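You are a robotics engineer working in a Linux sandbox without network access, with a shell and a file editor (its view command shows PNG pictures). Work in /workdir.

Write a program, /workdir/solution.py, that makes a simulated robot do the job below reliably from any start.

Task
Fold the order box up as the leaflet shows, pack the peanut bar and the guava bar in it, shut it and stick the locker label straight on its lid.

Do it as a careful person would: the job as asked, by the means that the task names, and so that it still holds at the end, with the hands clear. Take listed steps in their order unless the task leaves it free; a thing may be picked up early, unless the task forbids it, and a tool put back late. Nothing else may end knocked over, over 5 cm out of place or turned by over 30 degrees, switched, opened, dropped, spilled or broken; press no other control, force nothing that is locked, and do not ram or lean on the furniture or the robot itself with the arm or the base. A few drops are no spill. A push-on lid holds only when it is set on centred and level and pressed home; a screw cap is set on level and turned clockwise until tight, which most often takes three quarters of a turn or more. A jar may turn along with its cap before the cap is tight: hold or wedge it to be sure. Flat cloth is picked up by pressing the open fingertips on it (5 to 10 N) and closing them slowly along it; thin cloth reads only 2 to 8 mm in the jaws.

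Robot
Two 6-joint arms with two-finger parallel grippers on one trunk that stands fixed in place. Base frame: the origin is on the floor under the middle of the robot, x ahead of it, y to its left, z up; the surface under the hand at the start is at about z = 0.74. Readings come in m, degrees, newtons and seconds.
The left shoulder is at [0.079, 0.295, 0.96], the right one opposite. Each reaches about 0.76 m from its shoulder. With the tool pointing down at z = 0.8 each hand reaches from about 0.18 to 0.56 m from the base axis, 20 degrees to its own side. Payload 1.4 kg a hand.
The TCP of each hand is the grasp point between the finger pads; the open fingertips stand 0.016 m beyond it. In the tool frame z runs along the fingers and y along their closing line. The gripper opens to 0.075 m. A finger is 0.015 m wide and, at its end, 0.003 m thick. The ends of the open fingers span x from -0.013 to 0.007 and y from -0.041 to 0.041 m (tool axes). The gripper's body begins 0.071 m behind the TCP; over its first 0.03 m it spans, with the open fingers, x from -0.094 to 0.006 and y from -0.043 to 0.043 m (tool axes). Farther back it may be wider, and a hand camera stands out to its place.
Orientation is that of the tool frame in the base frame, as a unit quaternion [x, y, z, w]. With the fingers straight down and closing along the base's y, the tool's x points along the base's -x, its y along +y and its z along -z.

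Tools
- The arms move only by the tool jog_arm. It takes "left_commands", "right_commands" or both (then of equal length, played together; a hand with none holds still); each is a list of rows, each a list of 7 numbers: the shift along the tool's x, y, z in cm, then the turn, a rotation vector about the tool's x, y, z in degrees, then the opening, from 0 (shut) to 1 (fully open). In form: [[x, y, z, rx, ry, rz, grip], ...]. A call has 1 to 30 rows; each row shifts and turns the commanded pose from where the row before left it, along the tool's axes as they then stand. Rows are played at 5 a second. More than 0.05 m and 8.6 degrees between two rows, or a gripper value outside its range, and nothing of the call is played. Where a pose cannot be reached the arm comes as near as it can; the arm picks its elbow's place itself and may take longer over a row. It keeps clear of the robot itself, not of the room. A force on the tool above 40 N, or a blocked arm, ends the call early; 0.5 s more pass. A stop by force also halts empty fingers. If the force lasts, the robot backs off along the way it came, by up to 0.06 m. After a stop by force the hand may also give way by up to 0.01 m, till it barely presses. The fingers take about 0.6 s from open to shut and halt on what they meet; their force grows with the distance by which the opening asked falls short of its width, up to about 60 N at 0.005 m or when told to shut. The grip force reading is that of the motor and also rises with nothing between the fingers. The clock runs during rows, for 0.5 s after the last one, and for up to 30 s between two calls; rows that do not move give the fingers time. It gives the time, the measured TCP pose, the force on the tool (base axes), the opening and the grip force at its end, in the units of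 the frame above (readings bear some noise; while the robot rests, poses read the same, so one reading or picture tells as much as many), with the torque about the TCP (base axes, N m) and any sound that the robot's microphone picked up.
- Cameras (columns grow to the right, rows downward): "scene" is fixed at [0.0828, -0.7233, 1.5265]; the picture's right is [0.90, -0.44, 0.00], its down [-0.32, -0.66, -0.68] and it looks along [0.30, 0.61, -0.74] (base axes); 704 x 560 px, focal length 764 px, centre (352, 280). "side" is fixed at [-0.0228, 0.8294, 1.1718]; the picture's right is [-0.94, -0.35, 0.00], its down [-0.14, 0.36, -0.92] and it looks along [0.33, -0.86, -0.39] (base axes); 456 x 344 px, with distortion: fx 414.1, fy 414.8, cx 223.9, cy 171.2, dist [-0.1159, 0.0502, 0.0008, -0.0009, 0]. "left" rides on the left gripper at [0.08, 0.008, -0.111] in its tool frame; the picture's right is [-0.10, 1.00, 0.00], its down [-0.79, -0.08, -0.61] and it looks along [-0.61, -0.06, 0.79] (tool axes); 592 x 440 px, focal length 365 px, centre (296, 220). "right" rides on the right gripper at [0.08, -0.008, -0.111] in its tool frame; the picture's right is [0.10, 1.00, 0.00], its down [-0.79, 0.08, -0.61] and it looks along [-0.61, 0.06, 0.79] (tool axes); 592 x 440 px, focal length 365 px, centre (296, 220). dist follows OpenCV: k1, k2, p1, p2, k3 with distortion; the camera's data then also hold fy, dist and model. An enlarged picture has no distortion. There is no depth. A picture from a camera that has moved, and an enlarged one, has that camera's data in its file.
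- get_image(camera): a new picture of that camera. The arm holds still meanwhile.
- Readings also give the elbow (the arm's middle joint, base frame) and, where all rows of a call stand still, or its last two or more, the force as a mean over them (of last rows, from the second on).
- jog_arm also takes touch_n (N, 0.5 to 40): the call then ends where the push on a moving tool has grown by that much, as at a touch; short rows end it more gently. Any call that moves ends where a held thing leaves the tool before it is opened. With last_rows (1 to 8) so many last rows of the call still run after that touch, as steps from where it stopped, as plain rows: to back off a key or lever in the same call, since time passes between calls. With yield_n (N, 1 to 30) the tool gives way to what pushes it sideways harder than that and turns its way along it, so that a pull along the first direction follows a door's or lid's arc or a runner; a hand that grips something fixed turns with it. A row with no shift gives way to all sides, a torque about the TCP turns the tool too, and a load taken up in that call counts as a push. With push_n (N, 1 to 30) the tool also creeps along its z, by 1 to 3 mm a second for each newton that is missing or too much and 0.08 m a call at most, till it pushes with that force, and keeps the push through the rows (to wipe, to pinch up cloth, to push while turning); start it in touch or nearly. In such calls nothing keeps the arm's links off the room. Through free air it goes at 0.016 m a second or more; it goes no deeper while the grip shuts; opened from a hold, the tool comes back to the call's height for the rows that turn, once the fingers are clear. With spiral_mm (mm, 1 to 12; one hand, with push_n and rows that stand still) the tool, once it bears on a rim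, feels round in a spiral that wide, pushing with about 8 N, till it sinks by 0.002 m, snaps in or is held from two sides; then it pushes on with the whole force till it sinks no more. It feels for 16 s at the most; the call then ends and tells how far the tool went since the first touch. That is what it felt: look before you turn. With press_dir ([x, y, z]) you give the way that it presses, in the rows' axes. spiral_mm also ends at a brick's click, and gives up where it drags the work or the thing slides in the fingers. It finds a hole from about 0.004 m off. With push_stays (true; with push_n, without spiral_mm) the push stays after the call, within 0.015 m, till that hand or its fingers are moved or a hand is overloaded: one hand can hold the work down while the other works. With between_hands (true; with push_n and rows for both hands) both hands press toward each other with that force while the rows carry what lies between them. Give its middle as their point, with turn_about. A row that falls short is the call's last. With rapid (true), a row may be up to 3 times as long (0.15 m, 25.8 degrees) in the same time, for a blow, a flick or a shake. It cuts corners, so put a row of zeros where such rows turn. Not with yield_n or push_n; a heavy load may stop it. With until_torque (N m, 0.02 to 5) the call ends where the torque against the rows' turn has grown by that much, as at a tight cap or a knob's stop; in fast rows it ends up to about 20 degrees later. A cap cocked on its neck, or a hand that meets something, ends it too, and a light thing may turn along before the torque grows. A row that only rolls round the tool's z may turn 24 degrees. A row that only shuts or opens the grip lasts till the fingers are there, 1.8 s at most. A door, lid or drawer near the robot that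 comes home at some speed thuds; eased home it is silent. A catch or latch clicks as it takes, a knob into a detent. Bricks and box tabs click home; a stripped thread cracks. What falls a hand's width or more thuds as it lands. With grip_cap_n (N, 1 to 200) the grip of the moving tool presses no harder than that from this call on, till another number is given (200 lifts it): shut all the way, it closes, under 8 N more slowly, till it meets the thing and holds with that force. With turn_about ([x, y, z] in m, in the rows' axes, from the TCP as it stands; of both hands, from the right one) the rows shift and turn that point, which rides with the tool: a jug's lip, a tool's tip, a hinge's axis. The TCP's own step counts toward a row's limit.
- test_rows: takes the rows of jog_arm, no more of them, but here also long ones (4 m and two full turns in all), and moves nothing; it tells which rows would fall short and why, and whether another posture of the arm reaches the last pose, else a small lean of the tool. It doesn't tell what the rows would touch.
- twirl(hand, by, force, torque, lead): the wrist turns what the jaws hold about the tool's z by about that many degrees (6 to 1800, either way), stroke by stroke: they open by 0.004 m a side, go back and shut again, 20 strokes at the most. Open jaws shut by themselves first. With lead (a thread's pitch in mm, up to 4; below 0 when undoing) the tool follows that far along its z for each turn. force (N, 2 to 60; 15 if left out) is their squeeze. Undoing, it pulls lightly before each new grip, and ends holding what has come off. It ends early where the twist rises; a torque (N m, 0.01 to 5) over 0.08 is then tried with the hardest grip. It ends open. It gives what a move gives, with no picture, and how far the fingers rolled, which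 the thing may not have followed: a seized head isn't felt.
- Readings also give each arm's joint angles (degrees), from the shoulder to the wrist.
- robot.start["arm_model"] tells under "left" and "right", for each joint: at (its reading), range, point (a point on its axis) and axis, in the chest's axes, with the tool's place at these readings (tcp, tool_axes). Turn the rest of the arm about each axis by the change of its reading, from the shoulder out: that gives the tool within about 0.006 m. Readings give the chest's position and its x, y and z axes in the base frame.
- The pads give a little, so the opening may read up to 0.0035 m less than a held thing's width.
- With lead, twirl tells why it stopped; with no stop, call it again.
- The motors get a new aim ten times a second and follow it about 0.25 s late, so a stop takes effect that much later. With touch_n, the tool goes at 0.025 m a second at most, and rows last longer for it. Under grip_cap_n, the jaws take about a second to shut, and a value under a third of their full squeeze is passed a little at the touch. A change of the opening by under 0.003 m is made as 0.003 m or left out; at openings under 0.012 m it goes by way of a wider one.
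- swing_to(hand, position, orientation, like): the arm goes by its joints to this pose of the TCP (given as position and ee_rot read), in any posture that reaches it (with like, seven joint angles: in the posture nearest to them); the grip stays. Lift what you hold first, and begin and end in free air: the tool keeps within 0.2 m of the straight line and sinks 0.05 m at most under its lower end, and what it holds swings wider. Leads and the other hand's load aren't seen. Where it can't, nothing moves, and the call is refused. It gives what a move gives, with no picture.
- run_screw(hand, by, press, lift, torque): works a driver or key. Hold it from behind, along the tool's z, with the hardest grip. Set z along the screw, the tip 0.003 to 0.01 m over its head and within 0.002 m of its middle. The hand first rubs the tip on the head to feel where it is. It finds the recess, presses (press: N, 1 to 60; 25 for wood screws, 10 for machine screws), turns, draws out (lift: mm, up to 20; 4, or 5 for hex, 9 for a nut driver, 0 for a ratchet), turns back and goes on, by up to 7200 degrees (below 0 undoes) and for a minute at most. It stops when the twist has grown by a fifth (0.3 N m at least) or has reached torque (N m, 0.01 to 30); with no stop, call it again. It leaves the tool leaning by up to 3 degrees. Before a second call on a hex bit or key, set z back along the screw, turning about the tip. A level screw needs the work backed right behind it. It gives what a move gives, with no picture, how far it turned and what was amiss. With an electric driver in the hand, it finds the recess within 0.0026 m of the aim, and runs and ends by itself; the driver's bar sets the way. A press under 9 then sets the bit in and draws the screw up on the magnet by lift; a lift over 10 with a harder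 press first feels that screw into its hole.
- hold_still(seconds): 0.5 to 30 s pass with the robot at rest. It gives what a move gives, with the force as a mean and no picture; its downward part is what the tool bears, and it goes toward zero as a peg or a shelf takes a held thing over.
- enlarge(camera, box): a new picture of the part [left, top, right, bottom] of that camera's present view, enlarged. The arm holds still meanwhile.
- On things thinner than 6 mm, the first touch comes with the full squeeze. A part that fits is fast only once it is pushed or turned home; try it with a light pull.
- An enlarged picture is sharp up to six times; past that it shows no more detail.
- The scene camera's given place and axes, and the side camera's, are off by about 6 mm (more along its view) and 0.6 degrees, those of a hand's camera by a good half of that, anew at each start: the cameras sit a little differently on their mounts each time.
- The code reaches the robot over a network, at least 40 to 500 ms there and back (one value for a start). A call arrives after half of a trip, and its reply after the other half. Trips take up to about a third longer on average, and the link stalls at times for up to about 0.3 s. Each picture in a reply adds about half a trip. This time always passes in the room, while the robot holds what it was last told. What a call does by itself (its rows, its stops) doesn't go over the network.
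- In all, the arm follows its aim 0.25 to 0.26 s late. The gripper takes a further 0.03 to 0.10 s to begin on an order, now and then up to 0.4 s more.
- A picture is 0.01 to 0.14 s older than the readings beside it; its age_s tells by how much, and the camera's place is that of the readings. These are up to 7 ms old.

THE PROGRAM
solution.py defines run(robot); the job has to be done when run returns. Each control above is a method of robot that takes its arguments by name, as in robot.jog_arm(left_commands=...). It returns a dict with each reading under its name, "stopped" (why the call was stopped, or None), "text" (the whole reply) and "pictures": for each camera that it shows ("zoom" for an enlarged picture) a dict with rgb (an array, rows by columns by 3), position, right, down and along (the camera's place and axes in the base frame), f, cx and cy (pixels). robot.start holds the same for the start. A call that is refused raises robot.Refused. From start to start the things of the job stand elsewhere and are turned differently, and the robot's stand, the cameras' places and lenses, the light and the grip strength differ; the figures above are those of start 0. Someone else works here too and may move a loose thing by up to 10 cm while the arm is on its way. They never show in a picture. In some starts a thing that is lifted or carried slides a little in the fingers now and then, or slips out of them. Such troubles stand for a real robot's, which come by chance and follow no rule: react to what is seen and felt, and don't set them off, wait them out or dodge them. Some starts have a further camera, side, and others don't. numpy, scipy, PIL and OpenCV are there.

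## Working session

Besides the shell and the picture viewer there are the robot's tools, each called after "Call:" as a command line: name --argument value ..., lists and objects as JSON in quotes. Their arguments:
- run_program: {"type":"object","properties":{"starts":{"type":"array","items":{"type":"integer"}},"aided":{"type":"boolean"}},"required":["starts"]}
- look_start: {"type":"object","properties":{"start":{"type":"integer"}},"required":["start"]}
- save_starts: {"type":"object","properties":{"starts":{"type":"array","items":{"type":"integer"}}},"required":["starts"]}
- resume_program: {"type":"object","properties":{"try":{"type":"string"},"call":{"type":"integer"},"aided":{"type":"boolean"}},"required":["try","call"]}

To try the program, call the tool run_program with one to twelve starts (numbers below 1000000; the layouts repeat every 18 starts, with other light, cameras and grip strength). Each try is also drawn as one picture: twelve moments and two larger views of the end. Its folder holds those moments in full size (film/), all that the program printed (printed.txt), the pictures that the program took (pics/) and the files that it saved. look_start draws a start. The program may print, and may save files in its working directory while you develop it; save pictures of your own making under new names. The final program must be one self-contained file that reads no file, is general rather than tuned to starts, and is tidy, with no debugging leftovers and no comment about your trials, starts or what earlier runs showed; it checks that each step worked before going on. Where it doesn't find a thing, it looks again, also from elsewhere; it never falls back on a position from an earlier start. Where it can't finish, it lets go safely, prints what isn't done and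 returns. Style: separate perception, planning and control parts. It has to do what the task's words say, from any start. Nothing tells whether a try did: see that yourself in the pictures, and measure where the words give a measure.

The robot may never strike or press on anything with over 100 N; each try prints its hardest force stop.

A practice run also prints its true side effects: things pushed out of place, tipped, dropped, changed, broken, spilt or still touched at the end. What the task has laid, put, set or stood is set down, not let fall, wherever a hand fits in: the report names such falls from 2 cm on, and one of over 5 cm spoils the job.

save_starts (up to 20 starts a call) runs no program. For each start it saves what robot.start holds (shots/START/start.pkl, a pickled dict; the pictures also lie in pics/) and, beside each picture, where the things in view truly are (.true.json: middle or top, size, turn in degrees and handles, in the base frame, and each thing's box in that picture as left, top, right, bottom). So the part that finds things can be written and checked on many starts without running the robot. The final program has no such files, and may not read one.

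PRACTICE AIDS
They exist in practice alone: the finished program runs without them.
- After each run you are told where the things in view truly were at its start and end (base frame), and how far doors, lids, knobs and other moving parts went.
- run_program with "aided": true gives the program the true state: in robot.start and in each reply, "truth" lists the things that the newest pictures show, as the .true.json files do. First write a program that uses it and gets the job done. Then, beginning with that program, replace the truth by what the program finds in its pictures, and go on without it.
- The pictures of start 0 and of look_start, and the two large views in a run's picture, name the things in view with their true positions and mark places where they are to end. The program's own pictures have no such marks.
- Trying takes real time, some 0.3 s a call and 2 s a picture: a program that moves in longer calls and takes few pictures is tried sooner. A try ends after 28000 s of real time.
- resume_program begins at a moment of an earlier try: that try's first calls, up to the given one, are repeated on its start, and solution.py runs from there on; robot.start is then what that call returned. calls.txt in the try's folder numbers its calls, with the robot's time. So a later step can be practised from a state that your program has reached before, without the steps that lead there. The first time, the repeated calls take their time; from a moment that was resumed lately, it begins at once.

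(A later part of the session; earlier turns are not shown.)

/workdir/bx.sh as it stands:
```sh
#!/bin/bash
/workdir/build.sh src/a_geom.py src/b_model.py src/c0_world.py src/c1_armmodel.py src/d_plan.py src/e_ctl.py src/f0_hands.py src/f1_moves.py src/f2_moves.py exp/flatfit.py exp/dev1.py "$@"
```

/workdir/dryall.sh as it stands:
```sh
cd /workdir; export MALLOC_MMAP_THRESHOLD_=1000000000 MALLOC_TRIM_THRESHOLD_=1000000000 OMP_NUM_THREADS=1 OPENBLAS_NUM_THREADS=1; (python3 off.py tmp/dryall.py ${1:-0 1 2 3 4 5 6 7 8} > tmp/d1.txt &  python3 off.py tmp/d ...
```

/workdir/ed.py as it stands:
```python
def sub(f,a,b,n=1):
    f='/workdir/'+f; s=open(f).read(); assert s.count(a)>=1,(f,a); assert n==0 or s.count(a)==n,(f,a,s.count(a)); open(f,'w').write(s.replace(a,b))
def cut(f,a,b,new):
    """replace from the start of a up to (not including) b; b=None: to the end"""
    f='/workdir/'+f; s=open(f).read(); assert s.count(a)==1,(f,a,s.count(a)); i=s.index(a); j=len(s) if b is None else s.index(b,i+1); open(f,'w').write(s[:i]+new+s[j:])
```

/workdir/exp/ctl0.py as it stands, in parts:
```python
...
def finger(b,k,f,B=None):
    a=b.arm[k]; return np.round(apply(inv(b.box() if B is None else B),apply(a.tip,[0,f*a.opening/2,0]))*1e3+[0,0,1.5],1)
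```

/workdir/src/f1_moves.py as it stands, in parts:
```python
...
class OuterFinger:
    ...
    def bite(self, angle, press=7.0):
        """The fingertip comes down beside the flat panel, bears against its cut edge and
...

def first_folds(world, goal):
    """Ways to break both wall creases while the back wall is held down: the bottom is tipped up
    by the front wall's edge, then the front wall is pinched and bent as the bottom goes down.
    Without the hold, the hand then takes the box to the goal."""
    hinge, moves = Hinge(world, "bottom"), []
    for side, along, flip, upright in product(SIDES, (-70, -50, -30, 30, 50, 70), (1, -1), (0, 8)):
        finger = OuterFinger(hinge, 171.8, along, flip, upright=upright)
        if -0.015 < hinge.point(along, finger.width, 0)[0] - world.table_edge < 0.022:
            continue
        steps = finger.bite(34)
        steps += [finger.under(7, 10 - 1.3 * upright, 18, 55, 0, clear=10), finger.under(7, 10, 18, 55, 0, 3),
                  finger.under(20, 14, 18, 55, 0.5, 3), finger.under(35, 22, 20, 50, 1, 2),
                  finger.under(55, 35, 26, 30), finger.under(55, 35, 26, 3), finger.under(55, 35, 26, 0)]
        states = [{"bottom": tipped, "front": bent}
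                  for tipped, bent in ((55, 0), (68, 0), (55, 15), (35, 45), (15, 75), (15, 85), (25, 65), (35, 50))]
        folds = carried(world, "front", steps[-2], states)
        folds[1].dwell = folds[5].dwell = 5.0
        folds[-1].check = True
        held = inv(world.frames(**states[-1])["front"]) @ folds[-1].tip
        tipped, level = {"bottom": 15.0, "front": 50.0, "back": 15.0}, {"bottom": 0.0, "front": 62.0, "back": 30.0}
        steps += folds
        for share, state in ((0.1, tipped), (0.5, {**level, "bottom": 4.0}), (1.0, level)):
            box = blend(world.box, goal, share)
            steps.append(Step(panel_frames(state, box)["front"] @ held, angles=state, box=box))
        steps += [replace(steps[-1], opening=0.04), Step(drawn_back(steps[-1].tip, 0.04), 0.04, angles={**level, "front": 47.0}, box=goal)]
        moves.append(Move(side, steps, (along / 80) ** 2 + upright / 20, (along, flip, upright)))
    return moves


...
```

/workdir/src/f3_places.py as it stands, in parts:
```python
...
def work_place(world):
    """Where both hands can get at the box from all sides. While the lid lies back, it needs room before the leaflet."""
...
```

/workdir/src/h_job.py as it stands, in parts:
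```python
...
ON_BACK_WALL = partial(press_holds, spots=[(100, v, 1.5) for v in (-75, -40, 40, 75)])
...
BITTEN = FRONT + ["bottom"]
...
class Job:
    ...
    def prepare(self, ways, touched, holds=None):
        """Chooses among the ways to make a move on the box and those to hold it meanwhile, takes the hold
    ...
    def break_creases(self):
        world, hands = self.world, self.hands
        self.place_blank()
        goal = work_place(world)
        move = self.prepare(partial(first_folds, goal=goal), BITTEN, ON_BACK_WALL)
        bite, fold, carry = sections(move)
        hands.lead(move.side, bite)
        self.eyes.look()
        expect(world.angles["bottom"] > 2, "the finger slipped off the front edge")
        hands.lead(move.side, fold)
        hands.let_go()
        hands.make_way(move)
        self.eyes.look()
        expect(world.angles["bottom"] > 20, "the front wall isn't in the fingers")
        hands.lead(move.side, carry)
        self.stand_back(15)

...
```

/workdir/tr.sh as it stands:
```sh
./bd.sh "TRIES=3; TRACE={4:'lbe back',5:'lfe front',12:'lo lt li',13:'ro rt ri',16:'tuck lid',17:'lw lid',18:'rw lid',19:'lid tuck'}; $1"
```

```bash
cd /workdir && python3 - <<'E'
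from ed import *
sub('src/f1_moves.py','def first_folds(world, goal):','def first_folds(world, goal, press=8.5):')
sub('src/f1_moves.py','steps = finger.bite(34)','steps = finger.bite(34, press)')
sub('src/h_job.py','''        goal = work_place(world)
        move = self.prepare(partial(first_folds, goal=goal), BITTEN, ON_BACK_WALL)
''','''        ways = partial(first_folds, goal=work_place(world), press=8.5 + 1.2 * len(self.planner.setbacks))
        move = self.prepare(ways, BITTEN, ON_BACK_WALL)
''')
E
./dryall.sh "12" "13" 2>&1 | tail; ./tr.sh "NOSIDE=lambda k:k%2==0"
```

```text
S12 shifts 0 boxto 5 slides 1 t=1100 calls 412
S13 shifts 2 boxto 2 slides 2 t=1119 calls 419
```

Call:
run_program --starts '[156,174,157,159,165,166,167,168,169,171,172,178]' --aided true

```text
start 156: the program ran to its end; ended at 1305 s after 939 calls; force stops 0; side effects: none; picture: runs/124_start156/film.png
truly, at the start (base frame, m): order box middle [0.401, 0.138, 0.741], turned -79.0 degrees; peanut bar middle [0.453, 0.428, 0.748], turned 72.0 degrees; order box inside top [0.405, 0.139, 0.743], turned -79.0 degrees; guava bar middle [0.572, 0.396, 0.748], turned 25.0 degrees; locker label middle [0.559, -0.233, 0.815], turned -71.0 degrees; order box right front ear middle [0.341, 0.009, 0.741], turned to -0.0 degrees (shut 90.0, open 0.0); order box front wall middle [0.318, 0.121, 0.741], turned to 0.0 degrees (shut 90.0, open 0.0); order box right outer wall middle [0.425, 0.018, 0.741], turned to -0.0 degrees (shut 90.0, open 0.0); order box right wall top middle [0.432, -0.014, 0.741], turned to 0.0 degrees (shut 90.0, open 0.0); order box right inner wall middle [0.438, -0.045, 0.741], turned to 0.0 degrees (shut 90.0, open 0.0); order box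 left front ear middle [0.296, 0.234, 0.741], turned to -0.0 degrees (shut 90.0, open 0.0); order box right back ear middle [0.506, 0.042, 0.741], turned to 0.0 degrees (shut 90.0, open 0.0); order box back wall middle [0.485, 0.155, 0.741], turned to -0.0 degrees (shut 90.0, open 0.0); order box left outer wall middle [0.377, 0.258, 0.741], turned to -0.0 degrees (shut 90.0, open 0.0); order box left wall top middle [0.371, 0.29, 0.741], turned to 0.0 degrees (shut 90.0, open 0.0); order box left inner wall middle [0.364, 0.321, 0.741], turned to 0.0 degrees (shut 90.0, open 0.0)
truly, at the end (base frame, m): order box middle [0.383, 0.036, 0.741], turned -90.0 degrees; peanut bar middle [0.385, 0.006, 0.751], turned 90.0 degrees; order box inside top [0.387, 0.036, 0.743], turned -90.0 degrees; guava bar middle [0.386, 0.069, 0.751], turned 89.0 degrees; locker label middle [0.382, 0.035, 0.799], turned -91.0 degrees; order box right wall top middle [0.382, -0.054, 0.8], turned to 89.1 degrees (shut 90.0, open 0.0); order box right front ear middle [0.35, -0.054, 0.769], turned to 89.5 degrees (shut 90.0, open 0.0); order box right outer wall middle [0.382, -0.058, 0.771], turned to 89.5 degrees (shut 90.0, open 0.0); order box left wall top middle [0.383, 0.126, 0.8], turned to 86.8 degrees (shut 90.0, open 0.0); order box left front ear middle [0.351, 0.126, 0.769], turned to 89.5 degrees (shut 90.0, open 0.0); order box right inner wall middle [0.382, -0.05, 0.771], turned to 90.2 degrees (shut 90.0, open 0.0); order box right lid wing middle [0.383, -0.045, 0.776], turned to 93.7 degrees (shut 90.0, open 0.0); order box right back ear middle [0.413, -0.054, 0.769], turned to 89.5 degrees (shut 90.0, open 0.0); order box left outer wall middle [0.383, 0.13, 0.771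], turned to 89.5 degrees (shut 90.0, open 0.0); order box left inner wall middle [0.383, 0.122, 0.771], turned to 92.5 degrees (shut 90.0, open 0.0); order box left lid wing middle [0.384, 0.116, 0.776], turned to 94.3 degrees (shut 90.0, open 0.0)
truly, parts that move: order box right front ear turns from 90 (shut) to 0 (open) degrees: -0 at the start, -32.1 to 152.7 on the way, 89.5 at the end; order box front wall turns from 90 (shut) to 0 (open) degrees: 0 at the start, 0 to 147.8 on the way, 89.3 at the end; order box right outer wall turns from 90 (shut) to 0 (open) degrees: -0 at the start, -0 to 90.4 on the way, 89.5 at the end; order box right wall top turns from 90 (shut) to 0 (open) degrees: 0 at the start, -0.3 to 98.9 on the way, 89.1 at the end; order box right inner wall turns from 90 (shut) to 0 (open) degrees: 0 at the start, 0 to 109.4 on the way, 90.2 at the end; order box left front ear turns from 90 (shut) to 0 (open) degrees: -0 at the start, -32.1 to 153.6 on the way, 89.5 at the end; order box right back ear turns from 90 (shut) to 0 (open) degrees: 0 at the start, -26.7 to 149.9 on the way, 89.5 at the end; order box back wall turns from 90 (shut) to 0 (open) degrees: -0 at the start, -0.7 to 147.2 on the way, 91.1 at the end

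start 174: the program ran to its end; ended at 1502 s after 918 calls; force stops 0; side effects: none; picture: runs/124_start174/film.png
truly, at the start (base frame, m): order box middle [0.401, 0.138, 0.741], turned -79.0 degrees; peanut bar middle [0.453, 0.428, 0.748], turned 72.0 degrees; order box inside top [0.405, 0.139, 0.743], turned -79.0 degrees; guava bar middle [0.572, 0.396, 0.748], turned 25.0 degrees; locker label middle [0.559, -0.233, 0.815], turned -71.0 degrees; order box right front ear middle [0.341, 0.009, 0.741], turned to -0.0 degrees (shut 90.0, open 0.0); order box front wall middle [0.318, 0.121, 0.741], turned to 0.0 degrees (shut 90.0, open 0.0); order box right outer wall middle [0.425, 0.018, 0.741], turned to -0.0 degrees (shut 90.0, open 0.0); order box right wall top middle [0.432, -0.014, 0.741], turned to 0.0 degrees (shut 90.0, open 0.0); order box right inner wall middle [0.438, -0.045, 0.741], turned to 0.0 degrees (shut 90.0, open 0.0); order box right back ear middle [0.506, 0.042, 0.741], turned to 0.0 degrees (shut 90.0, open 0.0); order box left front ear middle [0.296, 0.234, 0.741], turned to -0.0 degrees (shut 90.0, open 0.0); order box back wall middle [0.485, 0.155, 0.741], turned to -0.0 degrees (shut 90.0, open 0.0); order box left outer wall middle [0.377, 0.258, 0.741], turned to -0.0 degrees (shut 90.0, open 0.0); order box left inner wall middle [0.364, 0.321, 0.741], turned to 0.0 degrees (shut 90.0, open 0.0); order box left wall top middle [0.371, 0.29, 0.741], turned to 0.0 degrees (shut 90.0, open 0.0)
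truly, at the end (base frame, m): order box middle [0.383, 0.036, 0.741], turned -90.0 degrees; peanut bar middle [0.383, 0.005, 0.751], turned 90.0 degrees; order box inside top [0.387, 0.036, 0.743], turned -90.0 degrees; guava bar middle [0.387, 0.07, 0.751], turned 90.0 degrees; locker label middle [0.381, 0.036, 0.799], turned -89.0 degrees; order box right wall top middle [0.383, -0.054, 0.8], turned to 89.8 degrees (shut 90.0, open 0.0); order box right outer wall middle [0.383, -0.058, 0.771], turned to 89.5 degrees (shut 90.0, open 0.0); order box right front ear middle [0.351, -0.054, 0.769], turned to 89.5 degrees (shut 90.0, open 0.0); order box right inner wall middle [0.383, -0.05, 0.771], turned to 89.5 degrees (shut 90.0, open 0.0); order box right lid wing middle [0.384, -0.044, 0.776], turned to 96.1 degrees (shut 90.0, open 0.0); order box right back ear middle [0.414, -0.054, 0.769], turned to 89.5 degrees (shut 90.0, open 0.0); order box left wall top middle [0.382, 0.126, 0.8], turned to 87.6 degrees (shut 90.0, open 0.0); order box left front ear middle [0.351, 0.126, 0.769], turned to 89.5 degrees (shut 90.0, open 0.0); order box left outer wall middle [0.382, 0.129, 0.771], turned to 89.5 degrees (shut 90.0, open 0.0); order box left inner wall middle [0.382, 0.122, 0.771], turned to 91.7 degrees (shut 90.0, open 0.0); order box left lid wing middle [0.383, 0.116, 0.776], turned to 94.5 degrees (shut 90.0, open 0.0)
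truly, parts that move: order box right front ear turns from 90 (shut) to 0 (open) degrees: -0 at the start, -35 to 152.2 on the way, 89.5 at the end; order box front wall turns from 90 (shut) to 0 (open) degrees: 0 at the start, 0 to 148.3 on the way, 89.3 at the end; order box right outer wall turns from 90 (shut) to 0 (open) degrees: -0 at the start, -0 to 90.4 on the way, 89.5 at the end; order box right wall top turns from 90 (shut) to 0 (open) degrees: 0 at the start, -0.3 to 93.5 on the way, 89.8 at the end; order box right inner wall turns from 90 (shut) to 0 (open) degrees: 0 at the start, 0 to 99.7 on the way, 89.5 at the end; order box right back ear turns from 90 (shut) to 0 (open) degrees: 0 at the start, -30.1 to 155.3 on the way, 89.5 at the end; order box left front ear turns from 90 (shut) to 0 (open) degrees: -0 at the start, -35 to 154.5 on the way, 89.5 at the end; order box back wall turns from 90 (shut) to 0 (open) degrees: -0 at the start, -0 to 148.6 on the way, 91.2 at the end

start 157: the program ran to its end; ended at 1451 s after 912 calls; force stops 0; side effects: none; picture: runs/124_start157/film.png
truly, at the start (base frame, m): order box middle [0.394, -0.121, 0.741], turned -113.0 degrees; peanut bar middle [0.315, 0.206, 0.748], turned -56.0 degrees; order box inside top [0.398, -0.123, 0.743], turned -113.0 degrees; guava bar middle [0.545, 0.093, 0.748], turned -110.0 degrees; locker label middle [0.522, -0.417, 0.815], turned -103.0 degrees; order box right outer wall middle [0.346, -0.234, 0.741], turned to -0.0 degrees (shut 90.0, open 0.0); order box left front ear middle [0.361, 0.017, 0.741], turned to -0.0 degrees (shut 90.0, open 0.0); order box right wall top middle [0.334, -0.264, 0.741], turned to 0.0 degrees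 (shut 90.0, open 0.0); order box right front ear middle [0.272, -0.194, 0.741], turned to -0.0 degrees (shut 90.0, open 0.0); order box right inner wall middle [0.321, -0.293, 0.741], turned to 0.0 degrees (shut 90.0, open 0.0); order box right back ear middle [0.427, -0.26, 0.741], turned to 0.0 degrees (shut 90.0, open 0.0); order box front wall middle [0.316, -0.088, 0.741], turned to 0.0 degrees (shut 90.0, open 0.0); order box left outer wall middle [0.442, -0.009, 0.741], turned to -0.0 degrees (shut 90.0, open 0.0); order box left wall top middle [0.454, 0.021, 0.741], turned to 0.0 degrees (shut 90.0, open 0.0); order box back wall middle [0.473, -0.155, 0.741], turned to -0.0 degrees (shut 90.0, open 0.0); order box left inner wall middle [0.467, 0.051, 0.741], turned to 0.0 degrees (shut 90.0, open 0.0)
truly, at the end (base frame, m): order box middle [0.389, 0.04, 0.741], turned -90.0 degrees; peanut bar middle [0.389, 0.01, 0.751], turned -89.0 degrees; order box inside top [0.393, 0.04, 0.743], turned -90.0 degrees; guava bar middle [0.388, 0.074, 0.751], turned -90.0 degrees; locker label middle [0.388, 0.041, 0.799], turned -90.0 degrees; order box right wall top middle [0.389, -0.051, 0.799], turned to 90.8 degrees (shut 90.0, open 0.0); order box left wall top middle [0.388, 0.13, 0.8], turned to 90.2 degrees (shut 90.0, open 0.0); order box right outer wall middle [0.389, -0.054, 0.771], turned to 89.5 degrees (shut 90.0, open 0.0); order box right front ear middle [0.357, -0.051, 0.77], turned to 89.5 degrees (shut 90.0, open 0.0); order box right inner wall middle [0.389, -0.047, 0.771], turned to 88.5 degrees (shut 90.0, open 0.0); order box left front ear middle [0.356, 0.13, 0.77], turned to 89.5 degrees (shut 90.0, open 0.0); order box right lid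 wing middle [0.39, -0.04, 0.776], turned to 96.0 degrees (shut 90.0, open 0.0); order box right back ear middle [0.42, -0.05, 0.769], turned to 89.5 degrees (shut 90.0, open 0.0); order box left outer wall middle [0.388, 0.133, 0.771], turned to 89.5 degrees (shut 90.0, open 0.0); order box left inner wall middle [0.388, 0.126, 0.771], turned to 89.1 degrees (shut 90.0, open 0.0); order box left lid wing middle [0.389, 0.119, 0.776], turned to 96.2 degrees (shut 90.0, open 0.0)
truly, parts that move: order box right outer wall turns from 90 (shut) to 0 (open) degrees: -0 at the start, -0 to 90.5 on the way, 89.5 at the end; order box left front ear turns from 90 (shut) to 0 (open) degrees: -0 at the start, -27.9 to 155.9 on the way, 89.5 at the end; order box right wall top turns from 90 (shut) to 0 (open) degrees: 0 at the start, -0.3 to 98.6 on the way, 90.8 at the end; order box right front ear turns from 90 (shut) to 0 (open) degrees: -0 at the start, -27.9 to 156.5 on the way, 89.5 at the end; order box right inner wall turns from 90 (shut) to 0 (open) degrees: 0 at the start, 0 to 100.1 on the way, 88.5 at the end; order box right back ear turns from 90 (shut) to 0 (open) degrees: 0 at the start, -29.5 to 154 on the way, 89.5 at the end; order box front wall turns from 90 (shut) to 0 (open) degrees: 0 at the start, 0 to 146.9 on the way, 89.2 at the end; order box left outer wall turns from 90 (shut) to 0 (open) degrees: -0 at the start, -0 to 90.5 on the way, 89.5 at the end

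start 159: the program ran to its end; ended at 1226 s after 854 calls; force stops 0; side effects: none; picture: runs/124_start159/film.png
truly, at the start (base frame, m): order box middle [0.449, 0.084, 0.741], turned -97.0 degrees; peanut bar middle [0.443, 0.366, 0.748], turned -177.0 degrees; order box inside top [0.453, 0.084, 0.743], turned -97.0 degrees; guava bar middle [0.641, 0.304, 0.748], turned 1.0 degrees; locker label middle [0.603, -0.264, 0.815], turned -92.0 degrees; order box right front ear middle [0.351, -0.019, 0.741], turned to -0.0 degrees (shut 90.0, open 0.0); order box right wall top middle [0.43, -0.069, 0.741], turned to 0.0 degrees (shut 90.0, open 0.0); order box right outer wall middle [0.434, -0.037, 0.741], turned to -0.0 degrees (shut 90.0, open 0.0); order box right inner wall middle [0.426, -0.101, 0.741], turned to 0.0 degrees (shut 90.0, open 0.0); order box front wall middle [0.365, 0.095, 0.741], turned to 0.0 degrees (shut 90.0, open 0.0); order box right back ear middle [0.518, -0.04, 0.741], turned to 0.0 degrees (shut 90.0, open 0.0); order box left front ear middle [0.38, 0.209, 0.741], turned to -0.0 degrees (shut 90.0, open 0.0); order box back wall middle [0.534, 0.073, 0.741], turned to -0.0 degrees (shut 90.0, open 0.0); order box left outer wall middle [0.465, 0.206, 0.741], turned to -0.0 degrees (shut 90.0, open 0.0); order box right lid wing middle [0.605, -0.04, 0.741], turned to 0.0 degrees (shut 90.0, open 0.0); order box left wall top middle [0.469, 0.238, 0.741], turned to 0.0 degrees (shut 90.0, open 0.0)
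truly, at the end (base frame, m): order box middle [0.393, 0.029, 0.741], turned -91.0 degrees; peanut bar middle [0.395, -0.005, 0.751], turned -91.0 degrees; order box inside top [0.397, 0.029, 0.743], turned -91.0 degrees; guava bar middle [0.395, 0.059, 0.751], turned 89.0 degrees; locker label middle [0.394, 0.029, 0.799], turned -90.0 degrees; order box left wall top middle [0.394, 0.119, 0.8], turned to 89.7 degrees (shut 90.0, open 0.0); order box left front ear middle [0.362, 0.119, 0.77], turned to 89.5 degrees (shut 90.0, open 0.0); order box left outer wall middle [0.394, 0.122, 0.771], turned to 89.5 degrees (shut 90.0, open 0.0); order box left inner wall middle [0.394, 0.115, 0.771], turned to 89.5 degrees (shut 90.0, open 0.0); order box left lid wing middle [0.394, 0.108, 0.776], turned to 96.2 degrees (shut 90.0, open 0.0); order box left back ear middle [0.425, 0.118, 0.769], turned to 89.5 degrees (shut 90.0, open 0.0); order box right wall top middle [0.392, -0.062, 0.8], turned to 90.2 degrees (shut 90.0, open 0.0); order box right front ear middle [0.36, -0.061, 0.77], turned to 89.5 degrees (shut 90.0, open 0.0); order box right outer wall middle [0.392, -0.065, 0.771], turned to 89.5 degrees (shut 90.0, open 0.0); order box right inner wall middle [0.392, -0.058, 0.771], turned to 89.1 degrees (shut 90.0, open 0.0); order box right lid wing middle [0.393, -0.051, 0.776], turned to 95.7 degrees (shut 90.0, open 0.0)
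truly, parts that move: order box right front ear turns from 90 (shut) to 0 (open) degrees: -0 at the start, -27.8 to 152.1 on the way, 89.5 at the end; order box right wall top turns from 90 (shut) to 0 (open) degrees: 0 at the start, -0.2 to 91.7 on the way, 90.2 at the end; order box right outer wall turns from 90 (shut) to 0 (open) degrees: -0 at the start, -0 to 90.4 on the way, 89.5 at the end; order box right inner wall turns from 90 (shut) to 0 (open) degrees: 0 at the start, 0 to 105.6 on the way, 89.1 at the end; order box front wall turns from 90 (shut) to 0 (open) degrees: 0 at the start, 0 to 146.1 on the way, 89.2 at the end; order box right back ear turns from 90 (shut) to 0 (open) degrees: 0 at the start, -29.5 to 163.6 on the way, 89.5 at the end; order box left front ear turns from 90 (shut) to 0 (open) degrees: -0 at the start, -27.8 to 154.7 on the way, 89.5 at the end; order box back wall turns from 90 (shut) to 0 (open) degrees: -0 at the start, -0 to 148.5 on the way, 91.2 at the end

start 165: the program ran to its end; ended at 1563 s after 818 calls; force stops 1, the hardest at 40 N; side effects: none; picture: runs/124_start165/film.png
truly, at the start (base frame, m): order box middle [0.367, 0.088, 0.741], turned -108.0 degrees; peanut bar middle [0.354, 0.493, 0.748], turned 53.0 degrees; order box inside top [0.371, 0.087, 0.743], turned -108.0 degrees; guava bar middle [0.563, 0.324, 0.748], turned -10.0 degrees; locker label middle [0.464, -0.288, 0.815], turned -52.0 degrees; order box right front ear middle [0.252, 0.004, 0.741], turned to -0.0 degrees (shut 90.0, open 0.0); order box right wall top middle [0.32, -0.06, 0.741], turned to 0.0 degrees (shut 90.0, open 0.0); order box right outer wall middle [0.33, -0.029, 0.741],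 turned to -0.0 degrees (shut 90.0, open 0.0); order box right inner wall middle [0.31, -0.09, 0.741], turned to 0.0 degrees (shut 90.0, open 0.0); order box front wall middle [0.286, 0.114, 0.741], turned to 0.0 degrees (shut 90.0, open 0.0); order box right back ear middle [0.412, -0.047, 0.741], turned to 0.0 degrees (shut 90.0, open 0.0); order box back wall middle [0.449, 0.062, 0.741], turned to -0.0 degrees (shut 90.0, open 0.0); order box right lid wing middle [0.498, -0.063, 0.741], turned to 0.0 degrees (shut 90.0, open 0.0); order box left front ear middle [0.322, 0.223, 0.741], turned to -0.0 degrees (shut 90.0, open 0.0); order box lid middle [0.529, 0.036, 0.741], turned to -0.0 degrees (shut 90.0, open 0.0); order box left outer wall middle [0.405, 0.204, 0.741], turned to -0.0 degrees (shut 90.0, open 0.0)
truly, at the end (base frame, m): order box middle [0.384, 0.07, 0.741], turned -61.0 degrees; peanut bar middle [0.405, 0.043, 0.751], turned 119.0 degrees; order box inside top [0.387, 0.072, 0.743], turned -61.0 degrees; guava bar middle [0.367, 0.1, 0.751], turned -61.0 degrees; locker label middle [0.388, 0.073, 0.799], turned -60.0 degrees; label feeder middle [0.512, -0.251, 0.777], turned -52.0 degrees; order box left wall top middle [0.34, 0.149, 0.8], turned to 88.3 degrees (shut 90.0, open 0.0); order box left outer wall middle [0.339, 0.152, 0.771], turned to 89.5 degrees (shut 90.0, open 0.0); order box left back ear middle [0.367, 0.164, 0.769], turned to 89.5 degrees (shut 90.0, open 0.0); order box left inner wall middle [0.342, 0.146, 0.771], turned to 91.0 degrees (shut 90.0, open 0.0); order box left lid wing middle [0.346, 0.14, 0.776], turned to 96.8 degrees (shut 90.0, open 0.0); order box left front ear middle [0.312, 0.134, 0.77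], turned to 89.5 degrees (shut 90.0, open 0.0); order box right wall top middle [0.428, -0.009, 0.8], turned to 89.3 degrees (shut 90.0, open 0.0); order box right front ear middle [0.4, -0.024, 0.77], turned to 89.5 degrees (shut 90.0, open 0.0); order box right outer wall middle [0.429, -0.012, 0.771], turned to 89.5 degrees (shut 90.0, open 0.0); order box lid middle [0.384, 0.07, 0.797], turned to 91.2 degrees (shut 90.0, open 0.0)
truly, parts that move: order box right front ear turns from 90 (shut) to 0 (open) degrees: -0 at the start, -37.1 to 152.9 on the way, 89.5 at the end; order box right wall top turns from 90 (shut) to 0 (open) degrees: 0 at the start, -0.1 to 93.1 on the way, 89.3 at the end; order box right outer wall turns from 90 (shut) to 0 (open) degrees: -0 at the start, -0 to 90.4 on the way, 89.5 at the end; order box right inner wall turns from 90 (shut) to 0 (open) degrees: 0 at the start, 0 to 109.5 on the way, 90 at the end; order box front wall turns from 90 (shut) to 0 (open) degrees: 0 at the start, 0 to 148.9 on the way, 89.2 at the end; order box right back ear turns from 90 (shut) to 0 (open) degrees: 0 at the start, -29.1 to 155 on the way, 89.5 at the end; order box back wall turns from 90 (shut) to 0 (open) degrees: -0 at the start, -0 to 148.4 on the way, 91.2 at the end; order box right lid wing turns from 90 (shut) to 0 (open) degrees: 0 at the start, 0 to 160.8 on the way, 96.2 at the end

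start 166: the program ran to its end; ended at 1562 s after 924 calls; force stops 0; side effects: none; picture: runs/124_start166/film.png
truly, at the start (base frame, m): order box middle [0.365, 0.065, 0.741], turned -96.0 degrees; peanut bar middle [0.58, 0.353, 0.748], turned 123.0 degrees; order box inside top [0.369, 0.064, 0.743], turned -96.0 degrees; guava bar middle [0.319, 0.309, 0.748], turned 105.0 degrees; locker label middle [0.524, -0.265, 0.815], turned -123.0 degrees; order box right front ear middle [0.269, -0.04, 0.741], turned to -0.0 degrees (shut 90.0, open 0.0); order box right outer wall middle [0.352, -0.057, 0.741], turned to -0.0 degrees (shut 90.0, open 0.0); order box right wall top middle [0.348, -0.089, 0.741], turned to 0.0 degrees (shut 90.0, open 0.0); order box right inner wall middle [0.345, -0.121, 0.741], turned to 0.0 degrees (shut 90.0, open 0.0); order box left front ear middle [0.294, 0.188, 0.741], turned to -0.0 degrees (shut 90.0, open 0.0); order box left inner wall middle [0.386, 0.25, 0.741], turned to 0.0 degrees (shut 90.0, open 0.0); order box front wall middle [0.281, 0.074, 0.741], turned to 0.0 degrees (shut 90.0, open 0.0); order box left wall top middle [0.382, 0.219, 0.741], turned to 0.0 degrees (shut 90.0, open 0.0); order box left outer wall middle [0.379, 0.186, 0.741], turned to -0.0 degrees (shut 90.0, open 0.0); order box right back ear middle [0.436, -0.059, 0.741], turned to 0.0 degrees (shut 90.0, open 0.0); order box left back ear middle [0.461, 0.17, 0.741], turned to 0.0 degrees (shut 90.0, open 0.0)
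truly, at the end (base frame, m): order box middle [0.377, 0.029, 0.741], turned -89.0 degrees; peanut bar middle [0.379, -0.001, 0.751], turned 91.0 degrees; order box inside top [0.381, 0.029, 0.743], turned -89.0 degrees; guava bar middle [0.377, 0.063, 0.751], turned 91.0 degrees; locker label middle [0.377, 0.03, 0.799], turned -90.0 degrees; order box right wall top middle [0.379, -0.061, 0.8], turned to 89.9 degrees (shut 90.0, open 0.0); order box left wall top middle [0.375, 0.119, 0.8], turned to 89.7 degrees (shut 90.0, open 0.0); order box right front ear middle [0.347, -0.062, 0.77], turned to 89.5 degrees (shut 90.0, open 0.0); order box left front ear middle [0.343, 0.118, 0.77], turned to 89.5 degrees (shut 90.0, open 0.0); order box left outer wall middle [0.375, 0.122, 0.771], turned to 89.5 degrees (shut 90.0, open 0.0); order box right outer wall middle [0.379, -0.065, 0.771], turned to 89.5 degrees (shut 90.0, open 0.0); order box right inner wall middle [0.378, -0.058, 0.771], turned to 89.4 degrees (shut 90.0, open 0.0); order box right lid wing middle [0.379, -0.051, 0.776], turned to 95.2 degrees (shut 90.0, open 0.0); order box left inner wall middle [0.375, 0.115, 0.771], turned to 89.6 degrees (shut 90.0, open 0.0); order box left lid wing middle [0.375, 0.108, 0.776], turned to 96.1 degrees (shut 90.0, open 0.0); order box left back ear middle [0.406, 0.119, 0.769], turned to 89.5 degrees (shut 90.0, open 0.0)
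truly, parts that move: order box right front ear turns from 90 (shut) to 0 (open) degrees: -0 at the start, -29 to 153.6 on the way, 89.5 at the end; order box right outer wall turns from 90 (shut) to 0 (open) degrees: -0 at the start, -0 to 90.4 on the way, 89.5 at the end; order box right wall top turns from 90 (shut) to 0 (open) degrees: 0 at the start, -0.3 to 95.4 on the way, 89.9 at the end; order box right inner wall turns from 90 (shut) to 0 (open) degrees: 0 at the start, 0 to 100.5 on the way, 89.4 at the end; order box left front ear turns from 90 (shut) to 0 (open) degrees: -0 at the start, -29 to 155.2 on the way, 89.5 at the end; order box left inner wall turns from 90 (shut) to 0 (open) degrees: 0 at the start, 0 to 103 on the way, 89.6 at the end; order box front wall turns from 90 (shut) to 0 (open) degrees: 0 at the start, 0 to 147.2 on the way, 89.2 at the end; order box left wall top turns from 90 (shut) to 0 (open) degrees: 0 at the start, -0.2 to 91.8 on the way, 89.7 at the end

start 167: the program ran to its end; ended at 1369 s after 877 calls; force stops 1, the hardest at 40 N; side effects: none; picture: runs/124_start167/film.png
truly, at the start (base frame, m): order box middle [0.343, 0.112, 0.741], turned -90.0 degrees; peanut bar middle [0.304, 0.381, 0.748], turned -28.0 degrees; order box inside top [0.347, 0.112, 0.743], turned -90.0 degrees; guava bar middle [0.4, 0.425, 0.748], turned -176.0 degrees; locker label middle [0.49, -0.283, 0.815], turned -78.0 degrees; order box right front ear middle [0.259, -0.003, 0.741], turned to -0.0 degrees (shut 90.0, open 0.0); order box left inner wall middle [0.341, 0.299, 0.741], turned to 0.0 degrees (shut 90.0, open 0.0); order box left wall top middle [0.341, 0.267, 0.741], turned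 to 0.0 degrees (shut 90.0, open 0.0); order box right outer wall middle [0.344, -0.01, 0.741], turned to -0.0 degrees (shut 90.0, open 0.0); order box right wall top middle [0.344, -0.043, 0.741], turned to 0.0 degrees (shut 90.0, open 0.0); order box front wall middle [0.257, 0.112, 0.741], turned to 0.0 degrees (shut 90.0, open 0.0); order box left outer wall middle [0.342, 0.235, 0.741], turned to -0.0 degrees (shut 90.0, open 0.0); order box left front ear middle [0.258, 0.226, 0.741], turned to -0.0 degrees (shut 90.0, open 0.0); order box right inner wall middle [0.344, -0.074, 0.741], turned to 0.0 degrees (shut 90.0, open 0.0); order box left back ear middle [0.426, 0.228, 0.741], turned to 0.0 degrees (shut 90.0, open 0.0); order box right back ear middle [0.428, -0.002, 0.741], turned to 0.0 degrees (shut 90.0, open 0.0)
truly, at the end (base frame, m): order box middle [0.388, 0.067, 0.741], turned -88.0 degrees; peanut bar middle [0.387, 0.037, 0.751], turned -89.0 degrees; order box inside top [0.392, 0.067, 0.743], turned -88.0 degrees; guava bar middle [0.387, 0.1, 0.751], turned 91.0 degrees; locker label middle [0.39, 0.066, 0.799], turned -88.0 degrees; order box left wall top middle [0.385, 0.157, 0.8], turned to 90.1 degrees (shut 90.0, open 0.0); order box left front ear middle [0.353, 0.156, 0.77], turned to 89.5 degrees (shut 90.0, open 0.0); order box left outer wall middle [0.385, 0.161, 0.771], turned to 89.5 degrees (shut 90.0, open 0.0); label feeder middle [0.549, -0.271, 0.777], turned -78.0 degrees; order box left inner wall middle [0.385, 0.153, 0.771], turned to 89.2 degrees (shut 90.0, open 0.0); order box left lid wing middle [0.386, 0.147, 0.776], turned to 95.8 degrees (shut 90.0, open 0.0); order box left back ear middle [0.416, 0.158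, 0.769], turned to 89.5 degrees (shut 90.0, open 0.0); order box right wall top middle [0.391, -0.023, 0.8], turned to 89.9 degrees (shut 90.0, open 0.0); order box right outer wall middle [0.391, -0.026, 0.771], turned to 89.5 degrees (shut 90.0, open 0.0); order box right front ear middle [0.359, -0.024, 0.77], turned to 89.5 degrees (shut 90.0, open 0.0); order box right inner wall middle [0.391, -0.019, 0.771], turned to 89.4 degrees (shut 90.0, open 0.0)
truly, parts that move: order box right front ear turns from 90 (shut) to 0 (open) degrees: -0 at the start, -28.5 to 152.7 on the way, 89.5 at the end; order box left inner wall turns from 90 (shut) to 0 (open) degrees: 0 at the start, 0 to 100.6 on the way, 89.2 at the end; order box left wall top turns from 90 (shut) to 0 (open) degrees: 0 at the start, -0.3 to 97.6 on the way, 90.1 at the end; order box right outer wall turns from 90 (shut) to 0 (open) degrees: -0 at the start, -0 to 90.4 on the way, 89.5 at the end; order box right wall top turns from 90 (shut) to 0 (open) degrees: 0 at the start, -0.2 to 99 on the way, 89.9 at the end; order box front wall turns from 90 (shut) to 0 (open) degrees: 0 at the start, 0 to 147.2 on the way, 89.2 at the end; order box left outer wall turns from 90 (shut) to 0 (open) degrees: -0 at the start, -0 to 90.4 on the way, 89.5 at the end; order box left front ear turns from 90 (shut) to 0 (open) degrees: -0 at the start, -28.5 to 150 on the way, 89.5 at the end

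start 168: the program ran to its end; ended at 1433 s after 961 calls; force stops 1, the hardest at 40 N; side effects: none; picture: runs/124_start168/film.png
truly, at the start (base frame, m): order box middle [0.383, 0.064, 0.741], turned -81.0 degrees; peanut bar middle [0.291, 0.34, 0.748], turned -121.0 degrees; order box inside top [0.386, 0.065, 0.743], turned -81.0 degrees; guava bar middle [0.489, 0.389, 0.748], turned 20.0 degrees; locker label middle [0.399, -0.27, 0.815], turned -128.0 degrees; order box left inner wall middle [0.355, 0.249, 0.741], turned to 0.0 degrees (shut 90.0, open 0.0); order box right front ear middle [0.317, -0.062, 0.741], turned to -0.0 degrees (shut 90.0, open 0.0); order box left wall top middle [0.359, 0.217, 0.741], turned to 0.0 degrees (shut 90.0, open 0.0); order box left outer wall middle [0.364, 0.185, 0.741], turned to -0.0 degrees (shut 90.0, open 0.0); order box front wall middle [0.298, 0.051, 0.741], turned to 0.0 degrees (shut 90.0, open 0.0); order box left front ear middle [0.282, 0.165, 0.741], turned to -0.0 degrees (shut 90.0, open 0.0); order box left back ear middle [0.449, 0.19, 0.741], turned to 0.0 degrees (shut 90.0, open 0.0); order box right outer wall middle [0.401, -0.057, 0.741], turned to -0.0 degrees (shut 90.0, open 0.0); order box right wall top middle [0.406, -0.089, 0.741], turned to 0.0 degrees (shut 90.0, open 0.0); order box right inner wall middle [0.411, -0.121, 0.741], turned to 0.0 degrees (shut 90.0, open 0.0); order box left lid wing middle [0.535, 0.192, 0.741], turned to 0.0 degrees (shut 90.0, open 0.0)
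truly, at the end (base frame, m): order box middle [0.399, 0.087, 0.741], turned -87.0 degrees; peanut bar middle [0.404, 0.056, 0.751], turned -87.0 degrees; order box inside top [0.403, 0.087, 0.743], turned -87.0 degrees; guava bar middle [0.398, 0.119, 0.751], turned 93.0 degrees; locker label middle [0.398, 0.086, 0.799], turned -85.0 degrees; label feeder middle [0.446, -0.307, 0.777], turned -128.0 degrees; order box left wall top middle [0.394, 0.177, 0.8], turned to 87.4 degrees (shut 90.0, open 0.0); order box left outer wall middle [0.393, 0.18, 0.771], turned to 89.5 degrees (shut 90.0, open 0.0); order box left inner wall middle [0.394, 0.173, 0.771], turned to 91.9 degrees (shut 90.0, open 0.0); order box left front ear middle [0.362, 0.175, 0.769], turned to 89.5 degrees (shut 90.0, open 0.0); order box left lid wing middle [0.395, 0.166, 0.776], turned to 96.5 degrees (shut 90.0, open 0.0); order box left back ear middle [0.425, 0.178, 0.769], turned to 89.5 degrees (shut 90.0, open 0.0); order box right wall top middle [0.404, -0.004, 0.799], turned to 91.0 degrees (shut 90.0, open 0.0); order box lid middle [0.399, 0.087, 0.797], turned to 91.2 degrees (shut 90.0, open 0.0); order box right outer wall middle [0.404, -0.007, 0.771], turned to 89.5 degrees (shut 90.0, open 0.0); order box right front ear middle [0.372, -0.005, 0.769], turned to 89.5 degrees (shut 90.0, open 0.0)
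truly, parts that move: order box left inner wall turns from 90 (shut) to 0 (open) degrees: 0 at the start, 0 to 110.6 on the way, 91.9 at the end; order box right front ear turns from 90 (shut) to 0 (open) degrees: -0 at the start, -34.1 to 156.2 on the way, 89.5 at the end; order box left wall top turns from 90 (shut) to 0 (open) degrees: 0 at the start, -0.2 to 98.7 on the way, 87.4 at the end; order box left outer wall turns from 90 (shut) to 0 (open) degrees: -0 at the start, -0 to 90.4 on the way, 89.5 at the end; order box front wall turns from 90 (shut) to 0 (open) degrees: 0 at the start, 0 to 148.3 on the way, 89.3 at the end; order box left front ear turns from 90 (shut) to 0 (open) degrees: -0 at the start, -34.1 to 155 on the way, 89.5 at the end; order box left back ear turns from 90 (shut) to 0 (open) degrees: 0 at the start, -21.7 to 151.2 on the way, 89.5 at the end; order box right outer wall turns from 90 (shut) to 0 (open) degrees: -0 at the start, -0 to 90.5 on the way, 89.5 at the end

start 169: the program ran to its end; ended at 1336 s after 952 calls; force stops 1, the hardest at 44 N; side effects: none; picture: runs/124_start169/film.png
truly, at the start (base frame, m): order box middle [0.375, -0.113, 0.741], turned -105.0 degrees; peanut bar middle [0.368, 0.25, 0.748], turned 167.0 degrees; order box inside top [0.379, -0.114, 0.743], turned -105.0 degrees; guava bar middle [0.535, 0.125, 0.748], turned -66.0 degrees; locker label middle [0.565, -0.361, 0.815], turned -119.0 degrees; order box left front ear middle [0.323, 0.019, 0.741], turned to -0.0 degrees (shut 90.0, open 0.0); order box right front ear middle [0.264, -0.203, 0.741], turned to -0.0 degrees (shut 90.0, open 0.0); order box front wall middle [0.292, -0.091, 0.741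], turned to 0.0 degrees (shut 90.0, open 0.0); order box left outer wall middle [0.406, 0.005, 0.741], turned to -0.0 degrees (shut 90.0, open 0.0); order box left wall top middle [0.414, 0.037, 0.741], turned to 0.0 degrees (shut 90.0, open 0.0); order box right outer wall middle [0.344, -0.231, 0.741], turned to -0.0 degrees (shut 90.0, open 0.0); order box left inner wall middle [0.422, 0.067, 0.741], turned to 0.0 degrees (shut 90.0, open 0.0); order box right wall top middle [0.335, -0.263, 0.741], turned to 0.0 degrees (shut 90.0, open 0.0); order box right inner wall middle [0.327, -0.294, 0.741], turned to 0.0 degrees (shut 90.0, open 0.0); order box right back ear middle [0.427, -0.246, 0.741], turned to 0.0 degrees (shut 90.0, open 0.0); order box back wall middle [0.458, -0.135, 0.741], turned to -0.0 degrees (shut 90.0, open 0.0)
truly, at the end (base frame, m): order box middle [0.387, 0.034, 0.741], turned -88.0 degrees; peanut bar middle [0.384, 0.001, 0.751], turned 91.0 degrees; order box inside top [0.391, 0.034, 0.743], turned -88.0 degrees; guava bar middle [0.388, 0.065, 0.751], turned -88.0 degrees; locker label middle [0.386, 0.035, 0.799], turned -91.0 degrees; order box left wall top middle [0.384, 0.125, 0.8], turned to 90.0 degrees (shut 90.0, open 0.0); order box right wall top middle [0.39, -0.056, 0.8], turned to 89.6 degrees (shut 90.0, open 0.0); order box right front ear middle [0.358, -0.057, 0.769], turned to 89.5 degrees (shut 90.0, open 0.0); order box left front ear middle [0.352, 0.123, 0.769], turned to 89.5 degrees (shut 90.0, open 0.0); order box left outer wall middle [0.384, 0.128, 0.771], turned to 89.5 degrees (shut 90.0, open 0.0); order box left inner wall middle [0.384, 0.121, 0.771], turned to 89.3 degrees (shut 90.0,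 open 0.0); order box left lid wing middle [0.385, 0.114, 0.776], turned to 95.2 degrees (shut 90.0, open 0.0); order box right outer wall middle [0.39, -0.059, 0.771], turned to 89.5 degrees (shut 90.0, open 0.0); order box right inner wall middle [0.39, -0.052, 0.771], turned to 89.7 degrees (shut 90.0, open 0.0); order box left back ear middle [0.415, 0.125, 0.769], turned to 89.5 degrees (shut 90.0, open 0.0); order box right lid wing middle [0.39, -0.045, 0.776], turned to 96.1 degrees (shut 90.0, open 0.0)
truly, parts that move: order box left front ear turns from 90 (shut) to 0 (open) degrees: -0 at the start, -28.2 to 156.2 on the way, 89.5 at the end; order box right front ear turns from 90 (shut) to 0 (open) degrees: -0 at the start, -28.2 to 152.2 on the way, 89.5 at the end; order box front wall turns from 90 (shut) to 0 (open) degrees: 0 at the start, 0 to 147.1 on the way, 89.3 at the end; order box left outer wall turns from 90 (shut) to 0 (open) degrees: -0 at the start, -0 to 90.4 on the way, 89.5 at the end; order box left wall top turns from 90 (shut) to 0 (open) degrees: 0 at the start, -0.2 to 98.4 on the way, 90 at the end; order box right outer wall turns from 90 (shut) to 0 (open) degrees: -0 at the start, -0 to 90.4 on the way, 89.5 at the end; order box left inner wall turns from 90 (shut) to 0 (open) degrees: 0 at the start, 0 to 109.7 on the way, 89.3 at the end; order box right wall top turns from 90 (shut) to 0 (open) degrees: 0 at the start, -0.2 to 98.6 on the way, 89.6 at the end

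start 171: the program ran to its end; ended at 1273 s after 886 calls; force stops 0; side effects: none; picture: runs/124_start171/film.png
truly, at the start (base frame, m): order box middle [0.279, 0.074, 0.741], turned -80.0 degrees; peanut bar middle [0.357, 0.291, 0.748], turned 128.0 degrees; order box inside top [0.283, 0.074, 0.743], turned -80.0 degrees; guava bar middle [0.491, 0.35, 0.748], turned -134.0 degrees; locker label middle [0.355, -0.359, 0.815], turned -107.0 degrees; order box right wall top middle [0.308, -0.079, 0.741], turned to 0.0 degrees (shut 90.0, open 0.0); order box right outer wall middle [0.302, -0.047, 0.741], turned to -0.0 degrees (shut 90.0, open 0.0); order box right inner wall middle [0.313, -0.11, 0.741], turned to 0.0 degrees (shut 90.0, open 0.0); order box right back ear middle [0.383, -0.024, 0.741], turned to 0.0 degrees (shut 90.0, open 0.0); order box right front ear middle [0.218, -0.054, 0.741], turned to -0.0 degrees (shut 90.0, open 0.0); order box right lid wing middle [0.466, 0.003, 0.741], turned to 0.0 degrees (shut 90.0, open 0.0); order box back wall middle [0.364, 0.089, 0.741], turned to -0.0 degrees (shut 90.0, open 0.0); order box left outer wall middle [0.257, 0.194, 0.741], turned to -0.0 degrees (shut 90.0, open 0.0); order box left wall top middle [0.251, 0.226, 0.741], turned to 0.0 degrees (shut 90.0, open 0.0); order box front wall middle [0.196, 0.058, 0.741], turned to 0.0 degrees (shut 90.0, open 0.0); order box left back ear middle [0.341, 0.202, 0.741], turned to 0.0 degrees (shut 90.0, open 0.0)
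truly, at the end (base frame, m): order box middle [0.383, 0.034, 0.741], turned -93.0 degrees; peanut bar middle [0.385, 0.001, 0.751], turned 87.0 degrees; order box inside top [0.387, 0.034, 0.743], turned -93.0 degrees; guava bar middle [0.388, 0.067, 0.751], turned -94.0 degrees; locker label middle [0.378, 0.032, 0.799], turned -90.0 degrees; label feeder middle [0.412, -0.376, 0.777], turned -107.0 degrees; order box right wall top middle [0.378, -0.056, 0.8], turned to 89.2 degrees (shut 90.0, open 0.0); order box right outer wall middle [0.378, -0.059, 0.771], turned to 89.5 degrees (shut 90.0, open 0.0); order box left wall top middle [0.387, 0.124, 0.8], turned to 87.6 degrees (shut 90.0, open 0.0); order box right back ear middle [0.409, -0.058, 0.769], turned to 89.5 degrees (shut 90.0, open 0.0); order box right inner wall middle [0.378, -0.052, 0.771], turned to 90.1 degrees (shut 90.0, open 0.0); order box right front ear middle [0.346, -0.054, 0.77], turned to 89.5 degrees (shut 90.0, open 0.0); order box right lid wing middle [0.379, -0.046, 0.776], turned to 96.1 degrees (shut 90.0, open 0.0); order box left outer wall middle [0.387, 0.127, 0.771], turned to 89.5 degrees (shut 90.0, open 0.0); order box left front ear middle [0.355, 0.126, 0.77], turned to 89.5 degrees (shut 90.0, open 0.0); order box left inner wall middle [0.387, 0.12, 0.771], turned to 91.7 degrees (shut 90.0, open 0.0)
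truly, parts that move: order box right wall top turns from 90 (shut) to 0 (open) degrees: 0 at the start, -0.2 to 93.1 on the way, 89.2 at the end; order box right outer wall turns from 90 (shut) to 0 (open) degrees: -0 at the start, -0 to 90.5 on the way, 89.5 at the end; order box right inner wall turns from 90 (shut) to 0 (open) degrees: 0 at the start, 0 to 109.3 on the way, 90.1 at the end; order box right back ear turns from 90 (shut) to 0 (open) degrees: 0 at the start, -27.8 to 154.9 on the way, 89.5 at the end; order box right front ear turns from 90 (shut) to 0 (open) degrees: -0 at the start, -32.2 to 150.1 on the way, 89.5 at the end; order box right lid wing turns from 90 (shut) to 0 (open) degrees: 0 at the start, 0 to 161 on the way, 96.1 at the end; order box back wall turns from 90 (shut) to 0 (open) degrees: -0 at the start, -0 to 147.6 on the way, 91.2 at the end; order box left outer wall turns from 90 (shut) to 0 (open) degrees: -0 at the start, -0.2 to 90.5 on the way, 89.5 at the end

start 172: the program ran to its end; ended at 1634 s after 848 calls; force stops 0; side effects: none; picture: runs/124_start172/film.png
truly, at the start (base frame, m): order box middle [0.33, 0.119, 0.741], turned -85.0 degrees; peanut bar middle [0.372, 0.364, 0.748], turned -136.0 degrees; order box inside top [0.334, 0.12, 0.743], turned -85.0 degrees; guava bar middle [0.349, 0.477, 0.748], turned -62.0 degrees; locker label middle [0.383, -0.28, 0.815], turned -60.0 degrees; order box right front ear middle [0.255, -0.002, 0.742], turned to 0.0 degrees (shut 90.0, open 0.0); order box left inner wall middle [0.314, 0.305, 0.742], turned to 0.0 degrees (shut 90.0, open 0.0); order box left wall top middle [0.316, 0.274, 0.742], turned to 0.0 degrees (shut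 90.0, open 0.0); order box right outer wall middle [0.34, -0.003, 0.742], turned to 0.0 degrees (shut 90.0, open 0.0); order box right wall top middle [0.343, -0.035, 0.742], turned to 0.0 degrees (shut 90.0, open 0.0); order box left outer wall middle [0.319, 0.241, 0.742], turned to -0.0 degrees (shut 90.0, open 0.0); order box left back ear middle [0.404, 0.241, 0.742], turned to 0.0 degrees (shut 90.0, open 0.0); order box right inner wall middle [0.345, -0.067, 0.742], turned to 0.0 degrees (shut 90.0, open 0.0); order box front wall middle [0.245, 0.112, 0.742], turned to 0.0 degrees (shut 90.0, open 0.0); order box left front ear middle [0.236, 0.227, 0.742], turned to -0.0 degrees (shut 90.0, open 0.0); order box right back ear middle [0.423, 0.012, 0.741], turned to 0.0 degrees (shut 90.0, open 0.0)
truly, at the end (base frame, m): order box middle [0.385, 0.109, 0.741], turned -60.0 degrees; peanut bar middle [0.408, 0.083, 0.751], turned -58.0 degrees; order box inside top [0.389, 0.111, 0.743], turned -60.0 degrees; guava bar middle [0.368, 0.137, 0.751], turned -61.0 degrees; locker label middle [0.385, 0.113, 0.799], turned -62.0 degrees; label feeder middle [0.435, -0.249, 0.777], turned -60.0 degrees; order box left wall top middle [0.34, 0.187, 0.8], turned to 89.1 degrees (shut 90.0, open 0.0); order box left outer wall middle [0.339, 0.19, 0.771], turned to 89.5 degrees (shut 90.0, open 0.0); order box left inner wall middle [0.342, 0.184, 0.771], turned to 90.2 degrees (shut 90.0, open 0.0); order box left lid wing middle [0.346, 0.179, 0.776], turned to 94.8 degrees (shut 90.0, open 0.0); order box left back ear middle [0.367, 0.203, 0.769], turned to 89.5 degrees (shut 90.0, open 0.0); order box left front ear middle [0.313, 0.171, 0.77], turned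 to 89.5 degrees (shut 90.0, open 0.0); order box lid middle [0.385, 0.109, 0.797], turned to 91.2 degrees (shut 90.0, open 0.0); order box back wall middle [0.434, 0.137, 0.771], turned to 91.2 degrees (shut 90.0, open 0.0); order box tuck flap middle [0.338, 0.082, 0.769], turned to 88.4 degrees (shut 90.0, open 0.0); order box front wall middle [0.336, 0.081, 0.77], turned to 89.2 degrees (shut 90.0, open 0.0)
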